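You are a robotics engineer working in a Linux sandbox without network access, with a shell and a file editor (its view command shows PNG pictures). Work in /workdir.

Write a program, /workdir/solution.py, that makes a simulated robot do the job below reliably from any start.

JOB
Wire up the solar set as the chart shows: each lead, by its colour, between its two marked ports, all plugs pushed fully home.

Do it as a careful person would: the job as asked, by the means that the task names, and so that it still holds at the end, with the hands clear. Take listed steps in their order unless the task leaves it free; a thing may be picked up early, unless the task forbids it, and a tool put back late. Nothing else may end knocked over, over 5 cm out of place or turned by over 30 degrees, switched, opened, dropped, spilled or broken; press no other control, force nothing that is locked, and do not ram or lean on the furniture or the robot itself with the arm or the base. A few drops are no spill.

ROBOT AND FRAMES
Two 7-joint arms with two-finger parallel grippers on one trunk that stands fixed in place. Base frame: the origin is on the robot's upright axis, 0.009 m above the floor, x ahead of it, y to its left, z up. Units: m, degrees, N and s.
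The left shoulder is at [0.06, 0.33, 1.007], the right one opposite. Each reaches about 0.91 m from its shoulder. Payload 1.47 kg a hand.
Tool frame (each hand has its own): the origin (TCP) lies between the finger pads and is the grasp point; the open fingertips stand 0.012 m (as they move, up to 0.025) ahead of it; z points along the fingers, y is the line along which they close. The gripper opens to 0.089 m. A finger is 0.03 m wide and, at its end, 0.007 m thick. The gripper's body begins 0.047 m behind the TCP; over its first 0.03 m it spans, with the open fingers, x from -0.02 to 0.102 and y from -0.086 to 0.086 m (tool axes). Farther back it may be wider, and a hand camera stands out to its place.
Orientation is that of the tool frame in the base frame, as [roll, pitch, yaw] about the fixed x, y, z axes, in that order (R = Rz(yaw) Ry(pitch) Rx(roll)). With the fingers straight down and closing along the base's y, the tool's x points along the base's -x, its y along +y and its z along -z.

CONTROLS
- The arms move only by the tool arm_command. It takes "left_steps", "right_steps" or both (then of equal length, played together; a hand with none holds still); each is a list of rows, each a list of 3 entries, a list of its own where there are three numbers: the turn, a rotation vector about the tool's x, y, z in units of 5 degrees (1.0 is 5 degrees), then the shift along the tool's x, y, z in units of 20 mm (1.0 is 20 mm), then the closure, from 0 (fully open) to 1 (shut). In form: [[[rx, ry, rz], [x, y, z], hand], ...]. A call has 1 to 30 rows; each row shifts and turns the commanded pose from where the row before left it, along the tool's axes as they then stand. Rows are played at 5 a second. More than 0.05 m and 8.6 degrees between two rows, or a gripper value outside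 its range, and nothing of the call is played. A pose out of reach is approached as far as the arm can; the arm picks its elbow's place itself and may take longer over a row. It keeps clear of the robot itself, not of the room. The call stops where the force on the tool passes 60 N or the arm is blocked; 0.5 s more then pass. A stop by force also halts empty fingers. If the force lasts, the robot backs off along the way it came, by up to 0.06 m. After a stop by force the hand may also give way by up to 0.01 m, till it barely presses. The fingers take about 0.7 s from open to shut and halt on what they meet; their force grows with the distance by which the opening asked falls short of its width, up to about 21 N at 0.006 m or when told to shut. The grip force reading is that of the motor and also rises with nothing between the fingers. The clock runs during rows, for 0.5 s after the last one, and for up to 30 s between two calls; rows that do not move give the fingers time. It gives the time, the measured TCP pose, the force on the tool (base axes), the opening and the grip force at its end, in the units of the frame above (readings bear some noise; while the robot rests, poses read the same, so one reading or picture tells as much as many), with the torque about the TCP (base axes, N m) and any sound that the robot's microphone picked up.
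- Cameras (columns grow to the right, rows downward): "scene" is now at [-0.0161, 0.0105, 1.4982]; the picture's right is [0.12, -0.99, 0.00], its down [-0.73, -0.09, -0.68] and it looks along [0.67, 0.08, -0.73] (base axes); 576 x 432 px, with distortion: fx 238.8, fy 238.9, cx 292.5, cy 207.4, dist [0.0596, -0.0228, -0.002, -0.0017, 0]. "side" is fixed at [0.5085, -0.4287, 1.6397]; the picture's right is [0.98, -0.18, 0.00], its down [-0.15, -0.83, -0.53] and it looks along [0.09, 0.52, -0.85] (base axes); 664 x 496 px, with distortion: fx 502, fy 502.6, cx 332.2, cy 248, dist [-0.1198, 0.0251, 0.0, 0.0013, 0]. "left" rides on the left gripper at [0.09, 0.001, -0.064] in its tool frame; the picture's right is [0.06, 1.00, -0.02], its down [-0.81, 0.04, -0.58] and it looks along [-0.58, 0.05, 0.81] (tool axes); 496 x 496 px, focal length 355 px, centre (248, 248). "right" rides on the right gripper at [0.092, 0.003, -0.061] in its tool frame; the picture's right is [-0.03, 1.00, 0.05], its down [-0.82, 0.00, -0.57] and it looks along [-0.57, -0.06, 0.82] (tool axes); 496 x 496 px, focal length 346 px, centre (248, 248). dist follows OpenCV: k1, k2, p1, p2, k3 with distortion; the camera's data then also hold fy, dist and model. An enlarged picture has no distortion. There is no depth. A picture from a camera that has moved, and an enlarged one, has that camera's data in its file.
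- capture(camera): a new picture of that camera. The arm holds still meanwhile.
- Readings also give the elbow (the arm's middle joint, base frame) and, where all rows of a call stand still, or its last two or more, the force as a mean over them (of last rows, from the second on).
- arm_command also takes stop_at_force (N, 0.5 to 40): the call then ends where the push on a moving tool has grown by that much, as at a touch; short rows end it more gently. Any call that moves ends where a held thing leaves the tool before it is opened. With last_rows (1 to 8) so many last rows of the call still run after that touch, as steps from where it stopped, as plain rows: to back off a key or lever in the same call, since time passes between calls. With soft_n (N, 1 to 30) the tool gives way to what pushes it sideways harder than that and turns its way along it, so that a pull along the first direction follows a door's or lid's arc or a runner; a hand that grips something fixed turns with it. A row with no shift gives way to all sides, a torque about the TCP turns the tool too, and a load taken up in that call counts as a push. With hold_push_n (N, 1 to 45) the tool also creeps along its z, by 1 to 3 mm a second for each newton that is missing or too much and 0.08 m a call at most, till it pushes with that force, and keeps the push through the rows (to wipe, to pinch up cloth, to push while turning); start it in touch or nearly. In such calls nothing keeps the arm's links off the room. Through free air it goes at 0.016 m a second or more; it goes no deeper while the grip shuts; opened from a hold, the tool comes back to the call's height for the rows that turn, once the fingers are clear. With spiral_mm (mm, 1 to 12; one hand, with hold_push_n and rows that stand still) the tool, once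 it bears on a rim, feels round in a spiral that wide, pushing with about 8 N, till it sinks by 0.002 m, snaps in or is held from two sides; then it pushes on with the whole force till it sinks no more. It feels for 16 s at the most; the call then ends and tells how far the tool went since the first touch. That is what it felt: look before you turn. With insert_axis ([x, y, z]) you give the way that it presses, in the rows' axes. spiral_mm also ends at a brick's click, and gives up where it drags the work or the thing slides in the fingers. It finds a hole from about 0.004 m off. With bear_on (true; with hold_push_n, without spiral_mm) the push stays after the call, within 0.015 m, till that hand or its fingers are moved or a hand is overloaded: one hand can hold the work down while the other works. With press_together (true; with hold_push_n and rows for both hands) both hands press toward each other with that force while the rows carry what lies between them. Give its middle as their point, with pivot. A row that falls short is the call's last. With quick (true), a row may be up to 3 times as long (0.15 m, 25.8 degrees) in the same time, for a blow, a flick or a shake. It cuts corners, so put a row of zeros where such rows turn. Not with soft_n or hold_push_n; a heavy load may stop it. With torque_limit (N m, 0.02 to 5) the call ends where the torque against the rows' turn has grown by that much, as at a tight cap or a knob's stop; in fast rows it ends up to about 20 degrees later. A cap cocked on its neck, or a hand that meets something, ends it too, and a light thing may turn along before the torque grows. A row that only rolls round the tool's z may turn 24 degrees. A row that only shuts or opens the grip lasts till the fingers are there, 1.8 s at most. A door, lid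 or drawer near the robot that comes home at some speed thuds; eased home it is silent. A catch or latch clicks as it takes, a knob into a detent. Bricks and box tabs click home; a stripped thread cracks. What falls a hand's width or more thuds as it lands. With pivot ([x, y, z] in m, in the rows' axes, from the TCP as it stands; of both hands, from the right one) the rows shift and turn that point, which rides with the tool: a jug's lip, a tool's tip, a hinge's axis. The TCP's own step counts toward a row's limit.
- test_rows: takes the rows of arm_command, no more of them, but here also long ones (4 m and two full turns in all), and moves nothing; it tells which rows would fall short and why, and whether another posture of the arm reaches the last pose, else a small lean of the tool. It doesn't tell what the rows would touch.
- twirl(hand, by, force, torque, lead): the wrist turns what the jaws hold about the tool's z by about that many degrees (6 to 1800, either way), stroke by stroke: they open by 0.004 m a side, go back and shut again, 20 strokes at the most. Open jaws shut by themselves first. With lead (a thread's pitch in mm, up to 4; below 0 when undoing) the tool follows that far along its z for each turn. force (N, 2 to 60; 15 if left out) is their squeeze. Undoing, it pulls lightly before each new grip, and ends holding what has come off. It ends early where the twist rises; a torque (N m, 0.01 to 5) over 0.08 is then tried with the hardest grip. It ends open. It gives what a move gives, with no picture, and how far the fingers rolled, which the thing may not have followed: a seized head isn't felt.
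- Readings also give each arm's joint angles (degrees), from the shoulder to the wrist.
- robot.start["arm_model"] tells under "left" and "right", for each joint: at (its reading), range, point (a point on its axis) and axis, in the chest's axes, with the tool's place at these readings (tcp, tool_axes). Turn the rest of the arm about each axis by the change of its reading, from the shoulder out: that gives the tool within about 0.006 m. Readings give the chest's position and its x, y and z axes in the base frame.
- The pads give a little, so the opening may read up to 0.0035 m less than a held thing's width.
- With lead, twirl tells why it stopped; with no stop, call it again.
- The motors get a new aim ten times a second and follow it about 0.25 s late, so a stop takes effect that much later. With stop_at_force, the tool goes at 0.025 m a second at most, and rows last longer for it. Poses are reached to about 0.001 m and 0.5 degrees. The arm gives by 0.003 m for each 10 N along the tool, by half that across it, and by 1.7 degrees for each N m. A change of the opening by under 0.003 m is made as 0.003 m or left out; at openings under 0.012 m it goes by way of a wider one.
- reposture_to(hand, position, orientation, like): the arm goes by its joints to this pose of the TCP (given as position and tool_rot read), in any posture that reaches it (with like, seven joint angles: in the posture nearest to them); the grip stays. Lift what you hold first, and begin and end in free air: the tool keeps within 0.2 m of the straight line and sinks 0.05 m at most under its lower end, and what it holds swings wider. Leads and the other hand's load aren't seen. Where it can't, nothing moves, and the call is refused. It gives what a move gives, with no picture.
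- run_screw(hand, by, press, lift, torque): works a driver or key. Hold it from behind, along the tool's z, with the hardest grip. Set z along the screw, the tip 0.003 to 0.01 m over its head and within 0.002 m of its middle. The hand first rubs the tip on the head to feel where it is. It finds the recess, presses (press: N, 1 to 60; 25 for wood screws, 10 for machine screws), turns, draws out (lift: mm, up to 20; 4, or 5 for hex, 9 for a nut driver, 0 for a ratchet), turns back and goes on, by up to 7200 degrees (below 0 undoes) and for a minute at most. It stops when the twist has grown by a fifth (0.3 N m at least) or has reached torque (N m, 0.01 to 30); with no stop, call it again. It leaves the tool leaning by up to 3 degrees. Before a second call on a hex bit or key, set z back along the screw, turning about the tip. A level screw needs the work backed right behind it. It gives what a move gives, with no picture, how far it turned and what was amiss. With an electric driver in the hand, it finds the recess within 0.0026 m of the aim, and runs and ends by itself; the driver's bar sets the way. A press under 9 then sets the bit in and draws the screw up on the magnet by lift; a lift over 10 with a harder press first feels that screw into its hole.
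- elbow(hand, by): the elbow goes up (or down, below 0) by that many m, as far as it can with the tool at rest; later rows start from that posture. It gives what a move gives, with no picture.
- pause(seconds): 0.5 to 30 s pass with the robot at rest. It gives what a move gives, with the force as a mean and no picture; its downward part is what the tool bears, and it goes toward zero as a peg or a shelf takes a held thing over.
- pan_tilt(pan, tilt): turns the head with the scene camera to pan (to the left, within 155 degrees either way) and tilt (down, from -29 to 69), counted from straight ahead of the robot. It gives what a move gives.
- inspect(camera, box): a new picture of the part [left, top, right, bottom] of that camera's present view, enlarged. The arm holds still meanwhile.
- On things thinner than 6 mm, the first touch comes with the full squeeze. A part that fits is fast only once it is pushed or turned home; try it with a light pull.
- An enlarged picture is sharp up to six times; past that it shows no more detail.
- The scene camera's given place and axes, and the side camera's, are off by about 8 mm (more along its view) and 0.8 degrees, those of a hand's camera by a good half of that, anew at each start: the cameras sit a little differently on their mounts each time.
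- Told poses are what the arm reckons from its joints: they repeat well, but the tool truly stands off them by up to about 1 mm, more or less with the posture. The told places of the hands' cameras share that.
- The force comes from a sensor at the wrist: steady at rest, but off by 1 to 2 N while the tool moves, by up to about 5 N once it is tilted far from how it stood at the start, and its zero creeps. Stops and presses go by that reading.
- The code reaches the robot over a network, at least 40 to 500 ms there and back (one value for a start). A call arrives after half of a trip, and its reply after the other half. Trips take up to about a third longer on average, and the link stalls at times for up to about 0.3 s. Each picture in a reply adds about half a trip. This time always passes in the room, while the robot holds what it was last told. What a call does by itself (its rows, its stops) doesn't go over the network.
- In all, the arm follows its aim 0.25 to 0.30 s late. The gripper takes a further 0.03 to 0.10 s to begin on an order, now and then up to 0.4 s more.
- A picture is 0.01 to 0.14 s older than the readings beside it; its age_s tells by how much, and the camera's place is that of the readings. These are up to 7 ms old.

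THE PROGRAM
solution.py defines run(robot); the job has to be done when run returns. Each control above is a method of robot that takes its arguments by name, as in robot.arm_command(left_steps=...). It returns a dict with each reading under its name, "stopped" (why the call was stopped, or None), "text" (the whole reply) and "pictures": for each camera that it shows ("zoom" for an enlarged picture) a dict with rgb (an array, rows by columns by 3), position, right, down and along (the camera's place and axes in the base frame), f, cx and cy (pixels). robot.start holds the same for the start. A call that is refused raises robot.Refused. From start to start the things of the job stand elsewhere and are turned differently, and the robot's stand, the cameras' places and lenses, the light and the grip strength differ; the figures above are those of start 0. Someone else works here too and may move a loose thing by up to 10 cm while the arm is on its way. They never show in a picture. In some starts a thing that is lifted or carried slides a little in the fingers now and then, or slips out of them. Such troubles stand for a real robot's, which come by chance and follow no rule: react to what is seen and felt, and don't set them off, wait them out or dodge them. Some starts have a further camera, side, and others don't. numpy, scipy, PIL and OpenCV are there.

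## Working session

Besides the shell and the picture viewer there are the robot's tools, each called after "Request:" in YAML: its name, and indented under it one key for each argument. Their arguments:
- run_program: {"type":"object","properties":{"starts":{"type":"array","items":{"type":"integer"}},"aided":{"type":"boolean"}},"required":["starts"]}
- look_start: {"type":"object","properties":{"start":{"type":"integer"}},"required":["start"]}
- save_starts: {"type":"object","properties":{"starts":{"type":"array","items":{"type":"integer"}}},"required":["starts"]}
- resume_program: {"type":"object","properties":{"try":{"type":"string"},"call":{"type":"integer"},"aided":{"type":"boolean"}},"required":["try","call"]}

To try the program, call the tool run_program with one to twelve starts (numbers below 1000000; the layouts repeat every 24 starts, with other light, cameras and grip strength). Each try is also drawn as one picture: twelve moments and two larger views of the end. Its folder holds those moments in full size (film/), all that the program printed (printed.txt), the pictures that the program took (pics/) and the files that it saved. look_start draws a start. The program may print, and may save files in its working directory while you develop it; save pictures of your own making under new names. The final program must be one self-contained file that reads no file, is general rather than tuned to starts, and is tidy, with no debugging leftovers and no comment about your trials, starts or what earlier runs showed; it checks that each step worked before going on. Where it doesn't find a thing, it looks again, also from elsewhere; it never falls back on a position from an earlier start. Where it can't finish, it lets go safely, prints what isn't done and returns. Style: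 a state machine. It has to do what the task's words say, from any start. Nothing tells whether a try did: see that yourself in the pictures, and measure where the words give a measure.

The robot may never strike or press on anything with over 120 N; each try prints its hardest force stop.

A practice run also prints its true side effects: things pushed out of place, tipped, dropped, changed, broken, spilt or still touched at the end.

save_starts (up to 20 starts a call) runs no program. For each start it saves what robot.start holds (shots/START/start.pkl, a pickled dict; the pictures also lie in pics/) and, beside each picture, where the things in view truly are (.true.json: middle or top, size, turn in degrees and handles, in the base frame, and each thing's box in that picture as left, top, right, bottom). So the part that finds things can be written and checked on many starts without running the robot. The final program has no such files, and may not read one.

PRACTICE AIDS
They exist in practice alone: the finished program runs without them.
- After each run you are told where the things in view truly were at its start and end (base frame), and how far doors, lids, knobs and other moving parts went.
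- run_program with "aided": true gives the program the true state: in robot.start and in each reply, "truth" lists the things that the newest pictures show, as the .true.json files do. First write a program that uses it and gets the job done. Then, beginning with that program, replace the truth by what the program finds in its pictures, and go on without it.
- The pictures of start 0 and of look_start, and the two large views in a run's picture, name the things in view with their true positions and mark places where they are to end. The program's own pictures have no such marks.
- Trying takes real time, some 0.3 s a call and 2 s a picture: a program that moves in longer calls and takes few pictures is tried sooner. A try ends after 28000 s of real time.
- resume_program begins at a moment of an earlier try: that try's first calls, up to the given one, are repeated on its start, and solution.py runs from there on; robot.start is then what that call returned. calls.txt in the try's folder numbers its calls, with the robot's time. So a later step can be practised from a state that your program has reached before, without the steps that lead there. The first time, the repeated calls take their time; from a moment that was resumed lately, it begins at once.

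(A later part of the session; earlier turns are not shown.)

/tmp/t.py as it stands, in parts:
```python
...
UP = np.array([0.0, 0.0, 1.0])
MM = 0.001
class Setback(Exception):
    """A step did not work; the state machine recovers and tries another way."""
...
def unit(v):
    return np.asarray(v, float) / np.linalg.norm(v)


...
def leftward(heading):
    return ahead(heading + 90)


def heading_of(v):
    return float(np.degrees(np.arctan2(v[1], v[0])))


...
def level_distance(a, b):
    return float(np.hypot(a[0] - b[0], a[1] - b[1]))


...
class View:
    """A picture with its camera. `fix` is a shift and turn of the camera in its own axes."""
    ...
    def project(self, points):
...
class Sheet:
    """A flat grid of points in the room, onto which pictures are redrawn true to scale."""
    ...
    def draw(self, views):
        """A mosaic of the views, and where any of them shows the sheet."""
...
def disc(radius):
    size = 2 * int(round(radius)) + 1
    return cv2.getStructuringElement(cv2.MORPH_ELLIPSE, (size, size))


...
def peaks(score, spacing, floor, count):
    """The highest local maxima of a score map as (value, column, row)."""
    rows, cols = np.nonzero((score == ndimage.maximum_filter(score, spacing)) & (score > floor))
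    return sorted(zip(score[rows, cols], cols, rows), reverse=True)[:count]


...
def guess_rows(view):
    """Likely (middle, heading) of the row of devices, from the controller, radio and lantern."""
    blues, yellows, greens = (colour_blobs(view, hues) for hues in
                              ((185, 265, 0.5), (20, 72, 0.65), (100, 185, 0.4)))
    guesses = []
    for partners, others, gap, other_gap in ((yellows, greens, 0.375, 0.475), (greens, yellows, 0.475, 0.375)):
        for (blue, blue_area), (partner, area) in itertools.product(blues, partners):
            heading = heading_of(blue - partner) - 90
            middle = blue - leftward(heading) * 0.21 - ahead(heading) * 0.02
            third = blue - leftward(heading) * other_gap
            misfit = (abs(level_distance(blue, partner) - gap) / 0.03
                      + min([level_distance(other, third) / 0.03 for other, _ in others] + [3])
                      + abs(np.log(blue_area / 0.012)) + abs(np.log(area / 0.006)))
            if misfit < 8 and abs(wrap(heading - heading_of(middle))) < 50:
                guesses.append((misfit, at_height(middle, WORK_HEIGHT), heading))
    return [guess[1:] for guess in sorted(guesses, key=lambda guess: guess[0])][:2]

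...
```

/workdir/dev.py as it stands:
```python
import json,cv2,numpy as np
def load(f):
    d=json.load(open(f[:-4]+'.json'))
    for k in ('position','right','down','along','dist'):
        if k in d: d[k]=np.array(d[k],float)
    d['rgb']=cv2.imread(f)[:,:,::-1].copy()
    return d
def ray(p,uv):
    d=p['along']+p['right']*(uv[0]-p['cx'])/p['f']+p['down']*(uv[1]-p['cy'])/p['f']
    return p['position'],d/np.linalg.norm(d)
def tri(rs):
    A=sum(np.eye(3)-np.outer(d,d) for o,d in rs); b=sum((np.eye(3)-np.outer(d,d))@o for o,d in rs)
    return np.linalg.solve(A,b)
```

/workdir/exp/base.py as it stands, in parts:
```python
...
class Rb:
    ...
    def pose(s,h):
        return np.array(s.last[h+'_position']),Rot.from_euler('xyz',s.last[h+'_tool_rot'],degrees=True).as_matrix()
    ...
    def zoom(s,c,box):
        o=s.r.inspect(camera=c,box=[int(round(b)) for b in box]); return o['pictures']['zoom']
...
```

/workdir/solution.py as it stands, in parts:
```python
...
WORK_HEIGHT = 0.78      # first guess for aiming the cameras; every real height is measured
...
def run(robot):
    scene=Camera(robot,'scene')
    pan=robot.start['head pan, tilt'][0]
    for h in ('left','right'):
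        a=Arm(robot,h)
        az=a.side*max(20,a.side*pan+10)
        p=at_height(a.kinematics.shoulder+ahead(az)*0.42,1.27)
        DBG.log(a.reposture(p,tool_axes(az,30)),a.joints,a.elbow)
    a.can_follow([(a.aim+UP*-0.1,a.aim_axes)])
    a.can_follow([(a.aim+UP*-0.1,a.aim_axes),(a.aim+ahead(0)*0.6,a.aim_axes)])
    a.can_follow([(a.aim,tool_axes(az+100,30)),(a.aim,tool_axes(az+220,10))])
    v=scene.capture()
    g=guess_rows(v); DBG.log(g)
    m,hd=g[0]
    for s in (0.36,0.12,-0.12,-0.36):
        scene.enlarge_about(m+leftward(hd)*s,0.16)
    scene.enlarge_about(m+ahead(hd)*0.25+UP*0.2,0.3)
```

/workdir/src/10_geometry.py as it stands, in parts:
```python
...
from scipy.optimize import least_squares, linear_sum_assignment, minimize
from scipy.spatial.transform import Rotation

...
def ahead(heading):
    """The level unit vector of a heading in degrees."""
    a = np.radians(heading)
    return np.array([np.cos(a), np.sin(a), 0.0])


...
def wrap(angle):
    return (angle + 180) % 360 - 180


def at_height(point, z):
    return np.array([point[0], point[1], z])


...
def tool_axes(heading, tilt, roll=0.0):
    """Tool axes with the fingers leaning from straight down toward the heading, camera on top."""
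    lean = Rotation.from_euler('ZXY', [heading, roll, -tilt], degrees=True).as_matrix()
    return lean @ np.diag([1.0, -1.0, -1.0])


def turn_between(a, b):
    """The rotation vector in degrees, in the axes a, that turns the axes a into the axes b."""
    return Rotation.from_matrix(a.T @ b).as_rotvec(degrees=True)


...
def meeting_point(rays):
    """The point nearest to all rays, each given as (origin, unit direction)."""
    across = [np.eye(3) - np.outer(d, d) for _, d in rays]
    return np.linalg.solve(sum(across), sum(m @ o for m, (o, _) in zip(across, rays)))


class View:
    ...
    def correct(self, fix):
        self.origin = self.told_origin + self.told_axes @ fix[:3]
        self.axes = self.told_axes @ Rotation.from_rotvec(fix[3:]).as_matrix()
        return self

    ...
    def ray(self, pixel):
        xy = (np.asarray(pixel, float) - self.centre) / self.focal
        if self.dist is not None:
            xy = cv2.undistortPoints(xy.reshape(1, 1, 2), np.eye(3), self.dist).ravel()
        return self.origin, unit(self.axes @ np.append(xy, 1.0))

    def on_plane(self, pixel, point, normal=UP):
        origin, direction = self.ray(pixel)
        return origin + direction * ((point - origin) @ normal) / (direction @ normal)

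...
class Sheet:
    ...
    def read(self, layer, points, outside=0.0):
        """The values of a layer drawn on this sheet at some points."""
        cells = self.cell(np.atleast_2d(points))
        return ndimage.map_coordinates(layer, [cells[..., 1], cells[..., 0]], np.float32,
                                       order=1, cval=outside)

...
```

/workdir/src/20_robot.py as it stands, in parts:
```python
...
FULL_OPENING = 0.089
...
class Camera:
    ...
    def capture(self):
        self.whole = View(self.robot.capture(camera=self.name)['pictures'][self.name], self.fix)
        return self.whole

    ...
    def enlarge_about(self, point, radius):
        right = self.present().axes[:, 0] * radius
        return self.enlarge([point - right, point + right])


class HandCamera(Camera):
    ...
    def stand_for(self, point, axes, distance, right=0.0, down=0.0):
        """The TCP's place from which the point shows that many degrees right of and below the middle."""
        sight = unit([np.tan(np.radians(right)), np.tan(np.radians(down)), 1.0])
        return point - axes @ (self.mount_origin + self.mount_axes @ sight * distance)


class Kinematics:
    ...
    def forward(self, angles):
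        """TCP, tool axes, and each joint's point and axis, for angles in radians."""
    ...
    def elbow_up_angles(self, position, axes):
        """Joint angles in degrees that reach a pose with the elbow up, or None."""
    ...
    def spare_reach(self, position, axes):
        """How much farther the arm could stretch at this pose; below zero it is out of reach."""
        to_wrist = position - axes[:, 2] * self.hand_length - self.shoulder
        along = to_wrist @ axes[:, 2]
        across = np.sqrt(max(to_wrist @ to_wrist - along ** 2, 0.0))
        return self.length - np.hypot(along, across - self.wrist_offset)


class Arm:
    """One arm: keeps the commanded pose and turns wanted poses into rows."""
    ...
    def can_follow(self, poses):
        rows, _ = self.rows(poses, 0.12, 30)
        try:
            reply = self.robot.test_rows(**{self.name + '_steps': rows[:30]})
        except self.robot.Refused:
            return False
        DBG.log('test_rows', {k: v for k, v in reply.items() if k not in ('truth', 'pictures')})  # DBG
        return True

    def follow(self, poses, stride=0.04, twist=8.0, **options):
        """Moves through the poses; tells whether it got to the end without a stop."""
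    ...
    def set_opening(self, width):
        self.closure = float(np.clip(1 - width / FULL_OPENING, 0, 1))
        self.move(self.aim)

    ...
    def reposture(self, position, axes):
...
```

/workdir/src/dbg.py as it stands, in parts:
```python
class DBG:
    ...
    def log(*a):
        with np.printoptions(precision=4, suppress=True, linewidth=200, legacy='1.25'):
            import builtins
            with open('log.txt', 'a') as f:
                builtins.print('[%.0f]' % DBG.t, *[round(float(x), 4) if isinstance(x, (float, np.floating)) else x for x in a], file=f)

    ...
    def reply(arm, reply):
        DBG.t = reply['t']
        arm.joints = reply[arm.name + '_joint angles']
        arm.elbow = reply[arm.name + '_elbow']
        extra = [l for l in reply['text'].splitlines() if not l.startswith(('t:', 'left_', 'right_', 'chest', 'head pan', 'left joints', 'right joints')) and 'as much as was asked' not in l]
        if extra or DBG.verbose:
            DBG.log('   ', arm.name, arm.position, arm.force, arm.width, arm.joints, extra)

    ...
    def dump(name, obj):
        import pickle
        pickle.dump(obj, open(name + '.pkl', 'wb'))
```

View /workdir/v/a.png

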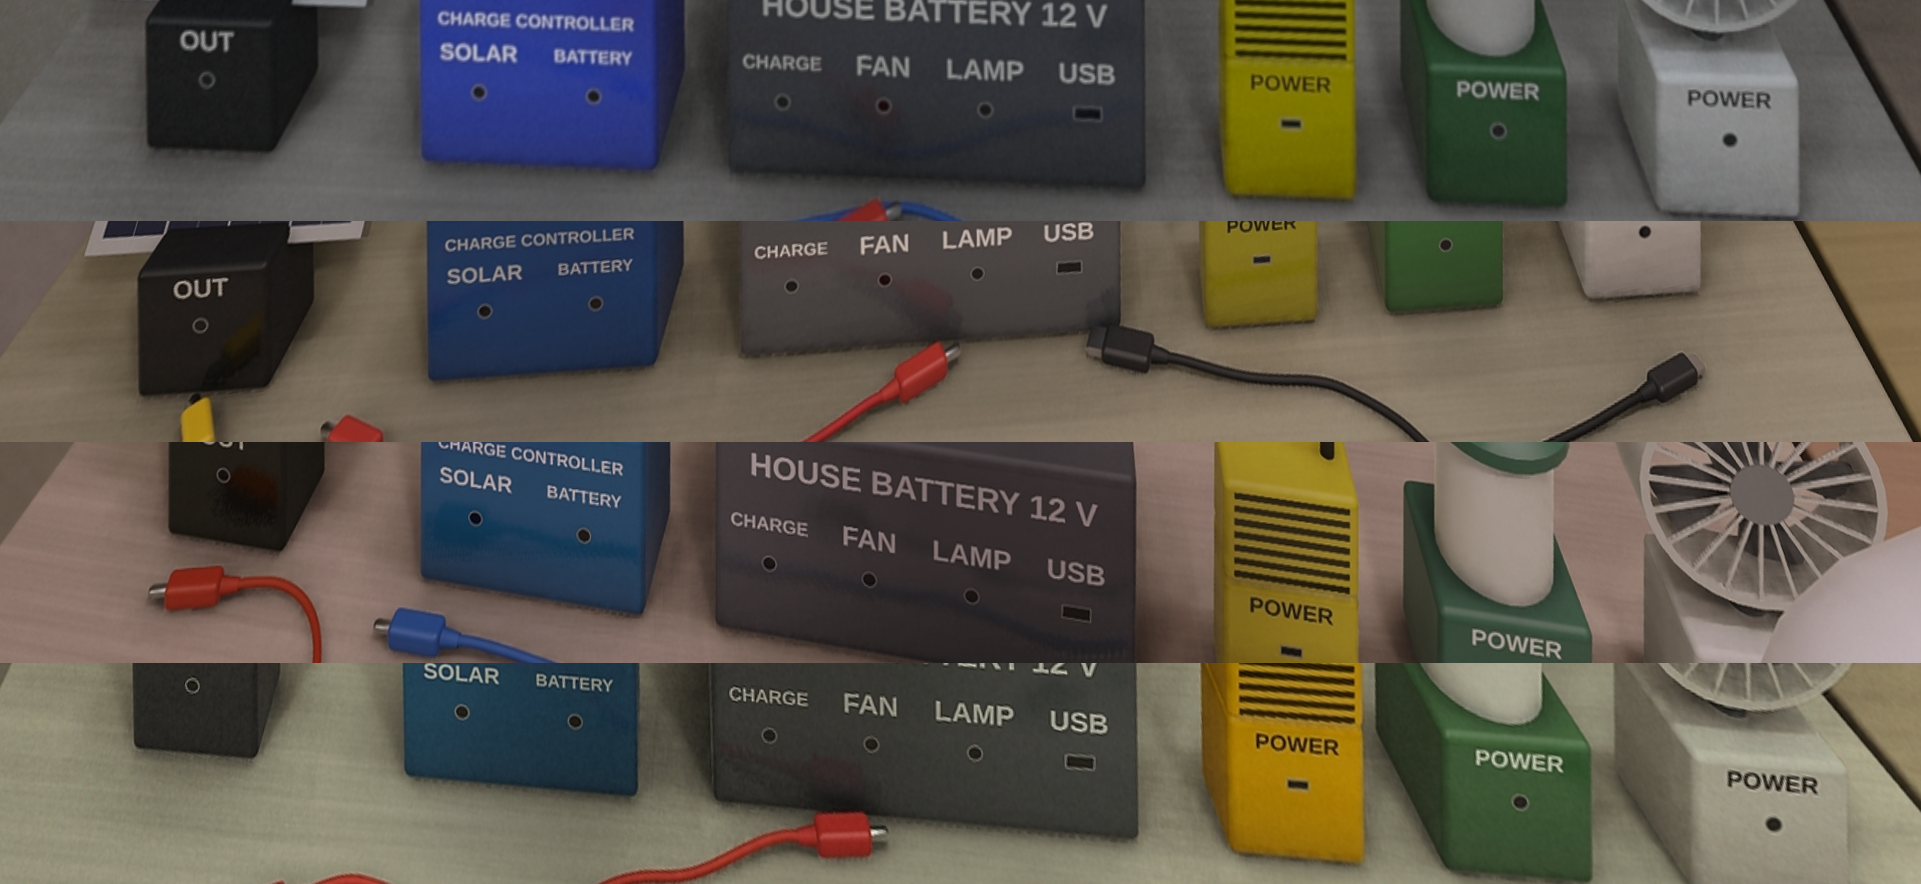

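View /workdir/v/b.png

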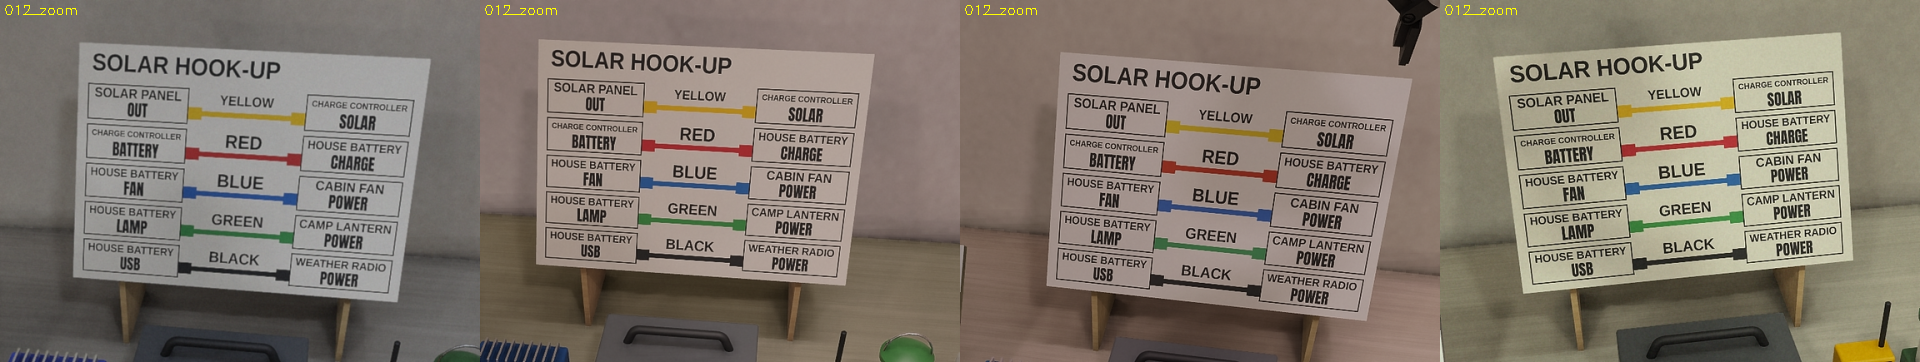

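```bash
cd /workdir; sed -i 's/((185, 265, 0.5), (20, 72, 0.65), (100, 185, 0.4))/((185, 265, 0.45), (20, 72, 0.5), (100, 185, 0.3))/' src/30_row.py
cat > src/32_ports.py <<'EOF'

# Half width and half height of each kind of opening.
OPENINGS = {'round': (3.0 * MM, 3.0 * MM), 'usb_a': (6.4 * MM, 2.6 * MM), 'usb_c': (4.6 * MM, 1.6 * MM)}
# Device, marking and kind of every port of the set.
PORTS = [('SOLAR PANEL', 'OUT', 'round'), ('CHARGE CONTROLLER', 'SOLAR', 'round'),
         ('CHARGE CONTROLLER', 'BATTERY', 'round'), ('HOUSE BATTERY', 'CHARGE', 'round'),
         ('HOUSE BATTERY', 'FAN', 'round'), ('HOUSE BATTERY', 'LAMP', 'round'),
         ('HOUSE BATTERY', 'USB', 'usb_a'), ('WEATHER RADIO', 'POWER', 'usb_c'),
         ('CAMP LANTERN', 'POWER', 'round'), ('CABIN FAN', 'POWER', 'round')]
COLOURS = ('yellow', 'red', 'blue', 'green', 'black')


@dataclass(eq=False)
class Port:
    device: str
    label: str
    kind: str
    point: np.ndarray
    colour: str = ''
    filled: bool = False
    attempts: int = 0
    sighting: tuple = ()                         # view and pixel in which the head saw it
    as_seen_by: dict = field(default_factory=dict)  # its place as each arm has measured it

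    def __str__(self):
        return f'{self.device} {self.label}'


def word_pattern(ink):
    """A word's ink, cropped to its bounds and brought to one size, as a unit vector."""
    rows, cols = np.nonzero(ink > 0.45 * ink.max())
    if len(rows) < 12:
        return np.zeros(96 * 16)
    crop = ink[rows.min():rows.max() + 1, cols.min():cols.max() + 1].astype(np.float32)
    pattern = cv2.GaussianBlur(cv2.resize(crop, (96, 16), interpolation=cv2.INTER_AREA), (0, 0), 1.6, sigmaY=1.0)
    pattern -= pattern.mean()
    return pattern.ravel() / (np.linalg.norm(pattern) + 1e-9)


def likeness(ink, word):
    """How well some ink, from 0 to 1, reads as a word."""
    page = Image.new('L', (700, 70))
    ImageDraw.Draw(page).text((8, 8), word, 255, ImageFont.load_default(44), stroke_width=1)
    return float(word_pattern(ink) @ word_pattern(np.asarray(page)))


def opening_outline(kind, margin, count=16):
    """Points (right, down) on the outline of an opening, widened by a margin."""
    angles = np.arange(count) * 2 * np.pi / count
    outline = np.stack([np.cos(angles), np.sin(angles)], 1)
    if kind != 'round':
        outline /= np.abs(outline).max(1, keepdims=True)
    return outline * (np.array(OPENINGS[kind]) + margin)


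def opening_score(image, step, kind):
    """High where a dark opening of this kind has a lighter rim and a plain face around it."""
    light = cv2.GaussianBlur(np.log(image.mean(-1) + 12), (0, 0), 0.25 * MM / step)

    def on_outline(layer, margin):
        return np.array([cv2.warpAffine(layer, np.float32([[1, 0, -x], [0, 1, -y]]), layer.shape[::-1],
                                        borderMode=cv2.BORDER_REPLICATE)
                         for x, y in opening_outline(kind, margin) / step])

    inside = np.maximum(np.sort(on_outline(light, -1.1 * MM), 0)[-4], light)
    rim = np.maximum(np.maximum(on_outline(light, 0.1 * MM), on_outline(light, 0.45 * MM)), on_outline(light, 0.8 * MM))
    face = on_outline(light, 3.0 * MM)
    return np.sort(rim, 0)[2] - inside - 2 * face.std(0)


def find_openings(views, middle, heading, height):
    """Likely openings in the upright plane of the faces, as (score, point, kind)."""
    sheet = Sheet(middle, -leftward(heading), -UP, 1.0, height, 0.6 * MM)
    image, seen = sheet.draw(views)
    scores = np.array([opening_score(image, sheet.step, kind) * seen for kind in OPENINGS])
    return [(value, sheet.point(col, row), list(OPENINGS)[scores[:, row, col].argmax()])
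            for value, col, row in peaks(scores.max(0), 25, 0.03, 30)]


def line_of_openings(openings, eye, height):
    """Middle and heading of the level line at this height that holds most of the openings."""
    points = np.array([eye + (p - eye) * (height - eye[2]) / (p[2] - eye[2]) for _, p, _ in openings])
    best = np.zeros(len(points), bool)
    for a, b in itertools.combinations(points, 2):
        if level_distance(a, b) > 0.2:
            near = np.abs((points - a) @ np.cross(unit(b - a), UP)) < 4 * MM
            best = near if near.sum() > best.sum() else best
    if best.sum() < 6:
        raise Setback('no row of ports in view')
    return fit_row(points[best])


def fit_row(points):
    """Middle of a row of ports, and the heading in which plugs go into them."""
    points = np.array(points)
    middle = points.mean(0)
    along = np.append(np.linalg.svd((points - middle)[:, :2])[2][0], 0.0)
    inward = np.cross(along, UP)
    spread = (points - middle) @ along
    return middle + along * (spread.min() + spread.max()) / 2, heading_of(inward * np.sign(inward @ middle))


def face_likeness(colour, device):
    """How well the colour of a face, against that of the whole row, suits a device."""
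    red, green, blue = np.log(colour)
    if device == 'CAMP LANTERN':
        return float(green - red > 0.3)
    if device == 'WEATHER RADIO':
        return float(red - blue > 0.5)
    if device == 'CHARGE CONTROLLER':
        return float(blue - red > 0.5)
    neutral = np.ptp([red, green, blue]) < 0.5
    return float(neutral and (green > 0.05) == (device == 'CABIN FAN'))


def name_ports(views, middle, heading):
    """All ports of the set, told apart by their markings, their shape and their device's colour."""
    middle, heading = line_of_openings(find_openings(views, middle, heading, 0.24), views[0].origin, middle[2])
    openings = find_openings(views, middle, heading, 0.03)
    if len(openings) < len(PORTS):
        raise Setback('not all ports are in view')
    right = -leftward(heading)
    usual = np.median(Sheet(middle - UP * 0.08, right, -UP, 0.7, 0.06, 4 * MM).draw(views)[0], (0, 1))
    fits = np.zeros((len(openings), len(PORTS)))
    for i, (value, point, kind) in enumerate(openings):
        marking = Sheet(point + UP * 19.5 * MM, right, -UP, 46 * MM, 15 * MM, 0.4 * MM).draw(views)[0]
        face = np.median(marking, (0, 1))
        light = marking.mean(-1)
        ink = max((cv2.morphologyEx(light, way, disc(5)) for way in (cv2.MORPH_TOPHAT, cv2.MORPH_BLACKHAT)),
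                  key=lambda layer: np.sum(layer * np.abs(light - np.median(light))))
        for j, (device, label, wanted) in enumerate(PORTS):
            fits[i, j] = (likeness(ink, label) + 0.3 * (kind == wanted) + min(value, 0.15)
                          + 0.3 * face_likeness((face + 5) / (usual + 5), device))
    ports = []
    for j, i in zip(*linear_sum_assignment(fits.T, maximize=True)):
        DBG.log('port', PORTS[j], openings[i][0], (openings[i][1] - middle) @ right, (openings[i][1] - middle)[2], fits[i, j], np.sort(fits[i])[-2])  # DBG
        if fits[i, j] < 0.85:
            raise Setback(f'the port {PORTS[j][1]} was not made out')
        point = openings[i][1]
        view = min(views, key=lambda v: np.abs(v.project(point) / v.size - 0.5).max())
        ports.append(Port(*PORTS[j], point, sighting=(view, view.project(point))))
    return ports


# ---------------------------------------------------------------- reading the chart

def chart_boxes(view):
    """Corners (clockwise from top left) of the chart's framed boxes, in rows of two."""
    light = cv2.resize(view.rgb.mean(-1).astype(np.float32), None, fx=2, fy=2, interpolation=cv2.INTER_CUBIC)
    light = cv2.GaussianBlur(light, (0, 0), 1.0)
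    paper = cv2.blur(cv2.morphologyEx(light, cv2.MORPH_CLOSE, disc(7)), (9, 9))
    for share in (0.85, 0.9, 0.8, 0.93):
        boxes = []
        count, labels, stats, _ = cv2.connectedComponentsWithStats(np.uint8(light > share * paper), connectivity=4)
        for label in range(1, count):
            if 0.003 < stats[label, cv2.CC_STAT_AREA] / light.size < 0.05:
                points = np.argwhere(labels == label)[:, ::-1].astype(np.float32)
                hull = cv2.convexHull(points)
                corners = points[[np.argmax(points @ way) for way in ((-1, -1), (1, -1), (1, 1), (-1, 1))]]
                width, height = np.linalg.norm(corners[[1, 3]] - corners[0], axis=1)
                if cv2.contourArea(corners) > 0.88 * cv2.contourArea(hull) and 2 * height < width < 5 * height:
                    boxes.append(corners / 2 - 0.25)
        if len(boxes) == 2 * len(COLOURS):
            boxes.sort(key=lambda box: box[:, 0].mean())
            return list(zip(*(sorted(column, key=lambda box: box[:, 1].mean())
                              for column in (boxes[:len(COLOURS)], boxes[len(COLOURS):]))))
    raise Setback('the chart was not made out')


def chart_ink(view, corners):
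    """The ink inside four corners of the chart, redrawn upright."""
    warp = cv2.getPerspectiveTransform(np.float32(corners), np.float32([[0, 0], [239, 0], [239, 79], [0, 79]]))
    light = cv2.warpPerspective(view.rgb.max(-1).astype(np.float32), warp, (240, 80), flags=cv2.INTER_CUBIC)
    return np.clip(1 - light / np.percentile(light, 75), 0, 1)


def read_chart(view, ports):
    """Gives each port the colour of the lead that the chart shows for it."""
    port_fits, colour_fits = [], []
    for left, right in chart_boxes(view):
        for box in (left, right):
            ink = chart_ink(view, box)[4:-2, 3:-3]
            split = 24 + int(np.argmin(ink[24:40].sum(1)))
            port_fits.append([likeness(ink[:split], port.device) + likeness(ink[split:], port.label) for port in ports])
        lift = (left[1] - left[2]) * 0.1
        ink = chart_ink(view, np.array([left[1], right[0], right[3], left[2]]) + lift)[:, 36:-36]
        split = 38 + int(np.argmin(ink[38:56].sum(1)))
        colour_fits.append([likeness(ink[:split], colour.upper()) for colour in COLOURS])
    port_fits, colour_fits = np.array(port_fits), np.array(colour_fits)
    boxes, named = linear_sum_assignment(port_fits, maximize=True)
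    rows, colours = linear_sum_assignment(colour_fits, maximize=True)
    DBG.log('chart', named, colours, (port_fits[boxes, named]).round(2), (port_fits[boxes, named] - np.sort(port_fits, 1)[:, -2]).round(2), colour_fits[rows, colours].round(2), np.sort(colour_fits, 1)[:, -2].round(2))  # DBG
    if port_fits[boxes, named].min() < 0.6 or colour_fits[rows, colours].min() < 0.4:
        raise Setback('the chart was not legible')
    for box, index in zip(boxes, named):
        ports[index].colour = COLOURS[colours[box // 2]]

EOF
cat src/10_geometry.py src/dbg.py src/3*.py - > /tmp/t.py <<'EOF'
import sys,glob,pickle,time; sys.path.insert(0,'/workdir')
from dev import load
DBG.log=lambda *a: print(*[round(float(x),4) if isinstance(x,(float,np.floating)) else x for x in a])
for i in (11,13,18,19):
    v=View(load(sorted(glob.glob(f'runs/010_start{i}/pics/*scene.png'))[-1]))
    m,hd=guess_rows(v)[0]
    vs=[View(load(f)) for f in sorted(glob.glob(f'runs/010_start{i}/pics/*zoom.png'))]
    t=time.time()
    try: ports=name_ports(vs[:4],m,hd); print(hd,fit_row([p.point for p in ports]))
    except Setback as e: print(e)
    try: read_chart(vs[4],ports)
    except Setback as e: print(e)
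    print(time.time()-t)
EOF
python3 /tmp/t.py
```

```text
port ('SOLAR PANEL', 'OUT', 'round') 0.3266 -0.3816 0.0 1.6605 0.8772
port ('CHARGE CONTROLLER', 'SOLAR', 'round') 0.623 -0.2406 -0.0006 1.5414 0.6911
port ('CHARGE CONTROLLER', 'BATTERY', 'round') 0.5994 -0.1818 -0.0006 1.3622 0.7917
port ('HOUSE BATTERY', 'CHARGE', 'round') 0.4579 -0.0858 0.0006 1.3965 0.9222
port ('HOUSE BATTERY', 'FAN', 'round') 0.589 -0.0348 0.0006 1.6143 0.7956
port ('HOUSE BATTERY', 'LAMP', 'round') 0.4779 0.0162 0.0006 1.5719 0.9588
port ('HOUSE BATTERY', 'USB', 'usb_a') 0.5336 0.0678 0.0006 1.6343 0.7614
port ('WEATHER RADIO', 'POWER', 'usb_c') 0.899 0.168 -0.0006 1.6026 1.0026
port ('CAMP LANTERN', 'POWER', 'round') 0.4571 0.27 0.0 1.578 1.278
port ('CABIN FAN', 'POWER', 'round') 0.9205 0.3816 0.0 1.6175 1.3175
4.181959759801714 (array([0.74366868, 0.09736963, 0.78006   ]), 1.7714685633072147)
chart [0 1 2 3 4 9 5 8 6 7] [0 1 2 3 4] [1.68 1.63 1.65 1.5  1.56 1.61 1.6  1.66 1.59 1.55] [1.51 0.7  0.81 0.41 0.66 0.72 0.47 0.77 0.6  0.74] [0.78 0.83 0.96 0.89 0.81] [0.16 0.05 0.1  0.25 0.2 ]
1.6994245052337646
port ('SOLAR PANEL', 'OUT', 'round') 0.5821 -0.3714 0.0006 1.728 0.8478
port ('CHARGE CONTROLLER', 'SOLAR', 'round') 0.7755 -0.2334 -0.0012 1.608 0.9141
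port ('CHARGE CONTROLLER', 'BATTERY', 'round') 0.674 -0.1782 -0.0012 1.494 0.7852
port ('HOUSE BATTERY', 'CHARGE', 'round') 0.7005 -0.0798 0.0012 1.497 0.877
port ('HOUSE BATTERY', 'FAN', 'round') 0.8125 -0.0324 0.0012 1.6821 0.798
port ('HOUSE BATTERY', 'LAMP', 'round') 0.774 0.0156 0.0012 1.637 0.9034
port ('HOUSE BATTERY', 'USB', 'usb_a') 0.7261 0.063 0.0012 1.6814 0.7702
port ('WEATHER RADIO', 'POWER', 'usb_c') 0.8585 0.1644 -0.0018 1.5737 0.9737
port ('CAMP LANTERN', 'POWER', 'round') 0.6837 0.2634 0.0 1.6521 1.3521
port ('CABIN FAN', 'POWER', 'round') 1.0733 0.372 0.0 1.5986 1.2986
-4.156964176829675 (array([ 0.71276889, -0.01754069,  0.78012   ]), -6.315844858104196)
chart [0 1 2 3 4 9 5 8 6 7] [0 1 2 3 4] [1.68 1.59 1.63 1.55 1.62 1.66 1.59 1.62 1.63 1.55] [1.48 0.68 0.78 0.43 0.69 0.75 0.46 0.74 0.6  0.75] [0.69 0.8  0.87 0.87 0.89] [0.14 0.06 0.11 0.25 0.18]
1.662064790725708
not all ports are in view
chart [0 1 2 3 4 9 5 8 6 7] [0 1 2 3 4] [1.68 1.57 1.71 1.5  1.6  1.65 1.61 1.64 1.56 1.58] [1.52 0.67 0.82 0.43 0.69 0.75 0.45 0.76 0.56 0.77] [0.72 0.81 0.87 0.87 0.88] [0.15 0.07 0.12 0.27 0.18]
1.5837039947509766
port ('SOLAR PANEL', 'OUT', 'round') 0.7405 -0.3912 0.0006 1.7103 0.8458
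port ('CHARGE CONTROLLER', 'SOLAR', 'round') 0.8353 -0.2466 -0.0012 1.6692 0.9002
port ('CHARGE CONTROLLER', 'BATTERY', 'round') 0.7338 -0.1878 -0.0012 1.5906 0.7756
port ('HOUSE BATTERY', 'CHARGE', 'round') 0.6561 -0.0876 0.0006 1.4648 0.8446
port ('HOUSE BATTERY', 'FAN', 'round') 0.594 -0.036 0.0006 1.6449 0.8028
port ('HOUSE BATTERY', 'LAMP', 'round') 0.7836 0.015 0.0006 1.6393 0.8886
port ('HOUSE BATTERY', 'USB', 'usb_a') 0.7211 0.0666 0.0012 1.5896 0.7558
port ('WEATHER RADIO', 'POWER', 'usb_c') 1.027 0.1716 -0.0006 1.6103 1.0103
port ('CAMP LANTERN', 'POWER', 'round') 0.6665 0.276 0.0 1.5897 1.2897
port ('CABIN FAN', 'POWER', 'round') 0.8643 0.3918 0.0 1.3117 1.3117
44.83126220323874 (array([0.6081857 , 0.41854267, 0.78006   ]), 42.31991551222496)
chart [0 1 2 3 4 9 5 8 6 7] [0 1 2 3 4] [1.67 1.57 1.68 1.51 1.59 1.68 1.6  1.57 1.54 1.61] [1.52 0.63 0.8  0.41 0.67 0.76 0.44 0.72 0.61 0.79] [0.73 0.84 0.93 0.9  0.88] [0.15 0.06 0.1  0.26 0.2 ]
1.6679136753082275
```

```bash
cd /workdir; python3 - <<'EOF'
s=open('src/32_ports.py').read()
s=s.replace("return float(green - red > 0.3)","return float(np.clip((green - red) / 0.4, 0, 1))")
old=s[s.index("        marking = Sheet(point + UP * 19.5"):s.index("        for j, (device, label, wanted)")]
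s=s.replace(old,"        ink, face = marking_over(views, point, heading)\n")
s=s.replace('''def name_ports(''','''def marking_over(views, point, heading):
    """The ink of the marking over an opening, and the colour of the face there."""
    marking = Sheet(point + UP * 19.5 * MM, -leftward(heading), -UP, 46 * MM, 15 * MM, 0.4 * MM).draw(views)[0]
    light = marking.mean(-1)
    ink = max((cv2.morphologyEx(light, way, disc(5)) for way in (cv2.MORPH_TOPHAT, cv2.MORPH_BLACKHAT)),
              key=lambda layer: np.sum(layer * np.abs(light - np.median(light))))
    return ink, np.median(marking, (0, 1))


def name_ports(''')
s=s.replace('''

# ---------------------------------------------------------------- reading the chart''','''

def sight_port(view, port, guess, heading, doubt):
    """The pixel of the port's middle in a close view, sought within `doubt` of a guess, or None."""
    right = -leftward(heading)
    sheet = Sheet(guess, right, -UP, 2 * doubt + 24 * MM, 3 * doubt + 16 * MM, 0.3 * MM)
    image, seen = sheet.draw([view])
    found = [(min(value, 0.5), sheet.point(col, row))
             for value, col, row in peaks(opening_score(image, sheet.step, port.kind) * seen, 41, 0.08, 5)]
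    if doubt > 0.015:
        found = [(value + 2 * (likeness(marking_over([view], point, heading)[0], port.label) - 0.5), point)
                 for value, point in found]
    value, point = max(found, key=lambda item: item[0], default=(0, None))
    if value < 0.08:
        return None
    close = Sheet(point, right, -UP, *(2 * np.array(OPENINGS[port.kind]) + 6 * MM), 0.08 * MM)
    image, seen = close.draw([view])
    if not seen.all():
        return None
    slopes = np.gradient(cv2.GaussianBlur(image.mean(-1), (0, 0), 2))
    symmetry = -sum(fftconvolve(slope, slope) for slope in slopes)
    row, col = np.unravel_index(symmetry.argmax(), symmetry.shape)
    return view.project(close.point(col / 2, row / 2))


def sight_miss(view, pixel, point, fix):
    """By how many metres a camera with this fix sees the point beside the pixel."""
    view.correct(fix)
    return (view.project(point) - pixel) / view.focal * np.linalg.norm(point - view.origin)


def adjust_camera(sightings):
    """The fix of a hand's camera and the ports' places that best explain all (port, view, pixel)."""
    ports = list(dict.fromkeys(port for port, _, _ in sightings))
    guesses = np.array([port.point for port in ports])
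    likely_fix = np.array([4 * MM, 4 * MM, 7 * MM, 0.008, 0.008, 0.008])

    def misfit(values):
        shifts = values[6:].reshape(-1, 3)
        misses = [sight_miss(view, pixel, (guesses + shifts)[ports.index(port)], values[:6]) / (0.2 * MM)
                  for port, view, pixel in sightings]
        return np.concatenate([*misses, values[:6] / likely_fix, shifts.ravel() / 0.05])

    rough = least_squares(misfit, np.zeros(6 + guesses.size), x_scale=MM, max_nfev=8)
    fit = least_squares(misfit, rough.x, x_scale=MM, loss='soft_l1', f_scale=2, max_nfev=20)
    misses = np.linalg.norm(misfit(fit.x)[:2 * len(sightings)].reshape(-1, 2), axis=1) * 0.2 * MM
    return fit.x[:6], dict(zip(ports, guesses + fit.x[6:].reshape(-1, 3))), misses


# ---------------------------------------------------------------- reading the chart''')
open('src/32_ports.py','w').write(s)
s=open('src/10_geometry.py').read()
s=s.replace("from scipy.spatial.transform","from scipy.signal import fftconvolve\nfrom scipy.spatial.transform")
open('src/10_geometry.py','w').write(s)
s=open('src/20_robot.py').read()
s=s.replace("""        DBG.log('test_rows', {k: v for k, v in reply.items() if k not in ('truth', 'pictures')})  # DBG
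        return True""","""        if 'fall short' in reply['text']: DBG.log('test_rows', reply['text'])  # DBG
        return 'fall short' not in reply['text']""")
open('src/20_robot.py','w').write(s)
EOF
cat > src/50_bench.py <<'EOF'

# ---------------------------------------------------------------- the bench and its survey

TILT = 45.0                 # of the fingers, when a plug is held for plugging in
PORT_RISE = 39 * MM         # of the ports over the table, until the table has been touched

# Heading against the row, tilt, roll, distance, and the port's place in the picture.
CALIBRATION_LOOKS = [(0, 45, 0, 0.22, -24, -26), (-35, 45, 0, 0.20, -24, -26), (-30, 62, 15, 0.22, 20, -24),
                     (0, 62, 0, 0.25, 0, 2), (0, 62, 0, 0.22, 0, -27), (30, 62, -15, 0.22, -20, -24),
                     (35, 45, 0, 0.20, 24, -26), (0, 45, 0, 0.22, 24, -26), (0, 36, 0, 0.24, 0, -29)]
PORT_LOOKS = [(0, 45, 0, 0.20, 24, -27), (0, 45, 0, 0.20, -24, -27), (0, 55, 0, 0.21, 0, -27),
              (20, 55, 0, 0.24, -20, -24), (-20, 55, 0, 0.24, 20, -24)]


class Bench:
    """The robot at the table: knows the ports, and moves the arms about in the free air."""

    def __init__(self, robot):
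        self.robot = robot
        self.head = Camera(robot, 'scene')
        self.gaze = list(robot.start['head pan, tilt'])
        self.arms = [Arm(robot, 'left'), Arm(robot, 'right')]
        self.sightings = {arm: [] for arm in self.arms}
        self.ports = []
        self.middle = self.head.whole.on_plane(self.head.whole.centre, UP * WORK_HEIGHT)
        self.heading = heading_of(self.middle)
        self.table = WORK_HEIGHT - PORT_RISE

    def spot(self, left, out, up=0.0):
        """The point that far left of the row's middle, out from the faces and over the table."""
        return at_height(self.middle + leftward(self.heading) * left - ahead(self.heading) * out, self.table + up)

    def left_of(self, points):
        return (points - self.middle) @ leftward(self.heading)

    def out_of(self, points):
        return (self.middle - points) @ ahead(self.heading)

    def parking_poses(self, arm, targets):
        """High poses for an idle arm; first those that leave the head's view of the targets free."""
        eye = self.head.whole.origin
        sights = np.array([unit(target - eye) for target in targets])
        poses = []
        for swing in (20, 10, 35, 0, 50):
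            position = at_height(arm.kinematics.shoulder + ahead(arm.side * swing) * 0.41, 1.27)
            axes = tool_axes(arm.side * swing, 30)
            angles = arm.kinematics.elbow_up_angles(position, axes)
            if angles is not None:
                joints = np.vstack([arm.kinematics.forward(np.radians(angles))[2][[0, 2, 5, 6]], position])
                links = np.vstack([np.linspace(a, b, 5)[1:] for a, b in zip(joints, joints[1:])]) - eye
                gap = np.sqrt(np.min(np.sum(links ** 2, 1)[:, None] - (links @ sights.T) ** 2))
                poses.append((min(gap, 0.11), position, axes))
        return [pose[1:] for pose in sorted(poses, key=lambda pose: -pose[0])]

    def rise(self, arm):
        """Takes the hand up and away from the devices."""
        if arm.aim[2] < self.table + 0.24:
            back = ahead(self.heading) * np.clip(0.09 - self.out_of(arm.aim), 0, 0.06)
            low = at_height(arm.aim - back / 3, max(arm.aim[2], self.table + 0.09))
            arm.follow([(low, arm.aim_axes), (at_height(arm.aim - back, self.table + 0.25), arm.aim_axes)])

    def park(self, arm, targets=None):
        if arm.parked and targets is None:
            return
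        self.rise(arm)
        usual = [self.spot(left, out) for left in (-0.47, 0, 0.52) for out in (0, 0.2)]
        poses = self.parking_poses(arm, targets or usual)
        if not any(arm.reposture(*pose) for pose in poses):
            arm.follow([(at_height(arm.aim, max(arm.aim[2], 1.1)), arm.aim_axes), poses[0]])
            arm.reposture(*poses[0])
        arm.parked = targets is None

    def fly(self, arm, position, axes):
        """Takes an empty hand to a pose over the table, with the other arm out of the way."""
        if arm.kinematics.spare_reach(position, axes) < 3 * MM:
            return False
        for other in self.arms:
            if other is not arm:
                self.park(other)
        if arm.aim[2] > self.table + 0.4:
            arm.reposture(at_height(position, max(position[2], self.table + 0.27)), axes)
        way = [(position, axes)]
        if np.linalg.norm(turn_between(arm.aim_axes, axes)) > 45 or level_distance(arm.aim, position) > 0.25:
            height = max(arm.aim[2], position[2], self.table + 0.14)
            way = [(at_height(arm.aim, height), arm.aim_axes), (at_height(position, height), axes)] + way
        if not arm.can_follow(way):
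            self.rise(arm)
            way = [(position, axes)]
            if not (arm.reposture(at_height(position, max(position[2], self.table + 0.27)), axes)
                    and arm.can_follow(way)):
                return False
        return arm.follow(way) and np.linalg.norm(arm.position - position) < 6 * MM

    def turn_head(self, pan, tilt):
        self.robot.pan_tilt(pan=float(pan), tilt=float(tilt))

    def find_ports(self):
        for pan, tilt, sight in ((0, 0, None), (0, 5, -0.4), (0, -5, 0.4), (30, 0, None), (-30, 0, None)):
            if pan or tilt:
                self.turn_head(self.gaze[0] + pan, self.gaze[1] + tilt)
            for arm in self.arms:
                self.park(arm, sight and [self.spot(sight, 0)])
            for middle, heading in guess_rows(self.head.capture()) + [(self.middle, self.heading)]:
                views = [self.head.enlarge_about(middle + leftward(heading) * left, 0.16)
                         for left in (0.36, 0.12, -0.12, -0.36)]
                try:
                    self.ports = name_ports(views, middle, heading)
                except Setback as setback:  # DBG
                    DBG.log(setback)  # DBG
                    continue  # DBG
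                except Setback:
                    continue
                self.middle, self.heading = fit_row([port.point for port in self.ports])
                return
        raise Setback('the ports were not found')

    def read_chart(self):
        for radius, up in ((0.3, 0.26), (0.25, 0.26), (0.36, 0.3), (0.28, 0.2)):
            for arm in self.arms:
                if radius != 0.3 or arm.side * self.heading > 20:
                    self.park(arm, [self.spot(left, -0.33, 0.4) for left in (-0.25, -0.1, 0.1, 0.25)])
            self.head.capture()
            try:
                return read_chart(self.head.enlarge_about(self.spot(0, -0.25, up), radius), self.ports)
            except Setback as setback:  # DBG
                DBG.log(setback)  # DBG
            except Setback:
                continue
        raise Setback('the chart could not be read')

    def look_at_port(self, arm, port, look, doubt):
        """Adds a sighting of the port by this hand's camera; tells whether that worked."""
        turn, tilt, roll, distance, right, down = look
        guess = port.as_seen_by.get(arm, port.point)
        toward = np.clip(wrap(heading_of(guess - arm.kinematics.shoulder) - self.heading), -45, 45)
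        for give in (0, 0.3, 0.6):
            axes = tool_axes(self.heading + turn + give * (toward - turn), tilt, roll)
            stand = arm.camera.stand_for(guess, axes, distance + give * 0.1, right, down)
            if arm.kinematics.spare_reach(stand, axes) > 0.015:
                break
        if not self.fly(arm, stand, axes):
            return False
        view = arm.camera.enlarge_about(guess, 1.3 * doubt + 0.012)
        pixel = sight_port(view, port, guess, self.heading, doubt)
        if pixel is None: DBG.log('not sighted', port, look)  # DBG
        if pixel is not None:
            self.sightings[arm].append((port, view, pixel))
        return pixel is not None

    def calibrate(self, arm, port):
        """Finds how this hand's camera truly sits, from looks at one port out of many poses."""
        sightings = self.sightings[arm] = []
        for look in ((0, 55, 0, 0.3, 14, -20), (0, 55, 0, 0.3, -14, -20), (20, 55, 0, 0.34, 0, -20),
                     (-20, 55, 0, 0.34, 0, -20)):
            if len(sightings) < 2:
                self.look_at_port(arm, port, look, 0.045)
        if len(sightings) < 2:
            raise Setback(f'the {arm.name} hand did not see the port {port}')
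        port.as_seen_by[arm] = meeting_point([view.ray(pixel) for _, view, pixel in sightings])
        if np.linalg.norm(port.as_seen_by[arm] - port.point) > 0.08:
            del port.as_seen_by[arm]
            raise Setback(f'the {arm.name} hand mistook the port {port}')
        self.update_row()
        for look in CALIBRATION_LOOKS:
            self.look_at_port(arm, port, look, 0.012)
        if len(sightings) < 6:
            raise Setback(f'the {arm.name} hand got too few looks at the port {port}')
        self.adjust(arm)

    def measure(self, arm, port):
        """Measures a port with the hand that is to plug into it."""
        if len(self.sightings[arm]) < 6:
            by_reach = sorted((p for p in self.ports if not p.filled),
                              key=lambda p: abs(level_distance(p.point, arm.kinematics.shoulder) - 0.7))
            arm.set_opening(FULL_OPENING)
            self.calibrate(arm, by_reach[port.attempts % len(by_reach)])
        known = len(self.sightings[arm])
        for look in PORT_LOOKS:
            if self.looks_at(arm, port) < 2:
                self.look_at_port(arm, port, look, 0.014)
        if len(self.sightings[arm]) > known:
            self.adjust(arm)
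        if self.looks_at(arm, port) < 2:
            raise Setback(f'the port {port} could not be measured')

    def looks_at(self, arm, port):
        return sum(seen is port for seen, _, _ in self.sightings[arm])

    def adjust(self, arm):
        sightings = self.sightings[arm]
        arm.camera.fix, places, misses = adjust_camera(sightings)
        while misses.max() > 2 * MM:
            DBG.log('drop sighting', misses * 1000)  # DBG
            del sightings[misses.argmax()]
            arm.camera.fix, places, misses = adjust_camera(sightings)
        for port, place in places.items():
            if self.looks_at(arm, port) >= 2:
                port.as_seen_by[arm] = place
        DBG.log('adjust', arm.name, (arm.camera.fix * 1000).round(1), 'miss %.2f %.2f' % (misses.mean() * 1000, misses.max() * 1000), port.label, place)  # DBG
        self.update_row()

    def update_row(self):
        """Brings the head's camera, and the ports that only it has seen, in line with the hands."""
        measured = [port for port in self.ports if port.as_seen_by]
        for port in measured:
            port.point = np.mean(list(port.as_seen_by.values()), 0)
        likely_fix = np.array([8 * MM, 8 * MM, 14 * MM, 0.014, 0.014, 0.014])
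        self.head.fix = least_squares(lambda fix: np.concatenate(
            [sight_miss(*port.sighting, port.point, fix) / MM for port in measured] + [fix / likely_fix]),
            np.zeros(6), x_scale=MM).x
        height = np.mean([port.point[2] for port in measured])
        for port in self.ports:
            if not port.as_seen_by:
                view, pixel = port.sighting
                port.point = view.correct(self.head.fix).on_plane(pixel, UP * height)
        self.middle, self.heading = fit_row([port.point for port in self.ports])
        self.table = height - PORT_RISE

EOF
cat > exp/e1.py <<'EOF'
def truth(robot):
    t=robot.capture(camera='scene')['truth']
    return t if isinstance(t,list) else t['things']
def run(robot):
    import time
    b=Bench(robot)
    b.find_ports(); b.read_chart()
    for arm in b.arms:
        for p in (b.ports if arm.side>0 else b.ports[::-1]):
            if arm.kinematics.spare_reach(p.point-ahead(b.heading)*0.03+UP*0.024,tool_axes(b.heading,45))>0.01:
                b.measure(arm,p)
    for arm in b.arms: b.park(arm)
    tz=np.median([t['foot_top_z'][0] for t in truth(robot) if 'plug' in t['name']])
    DBG.log('table',tz,b.heading,b.head.fix*1000,time.process_time())
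    for p in b.ports:
        DBG.log(p.label,p.colour,{a.name:(np.array([b.left_of(q),b.out_of(q),q[2]-tz])*1000).round(1) for a,q in p.as_seen_by.items()})
    b.head.capture()
    for left in (0.4,0.13,-0.14,-0.4): b.head.enlarge_about(b.spot(left,0.1),0.17)
    DBG.dump('bench',dict(middle=b.middle,heading=b.heading,table=b.table,fix=b.head.fix,ports=[p.point for p in b.ports],truth=truth(robot),
       sight={a.name:[(b.ports.index(p),v.told_origin,v.told_axes,v.focal,v.centre,px) for p,v,px in b.sightings[a]] for a in b.arms}))
EOF
cat src/10*.py src/dbg.py src/[2-5]*.py exp/e1.py > solution.py
```

```text
(no output)
```

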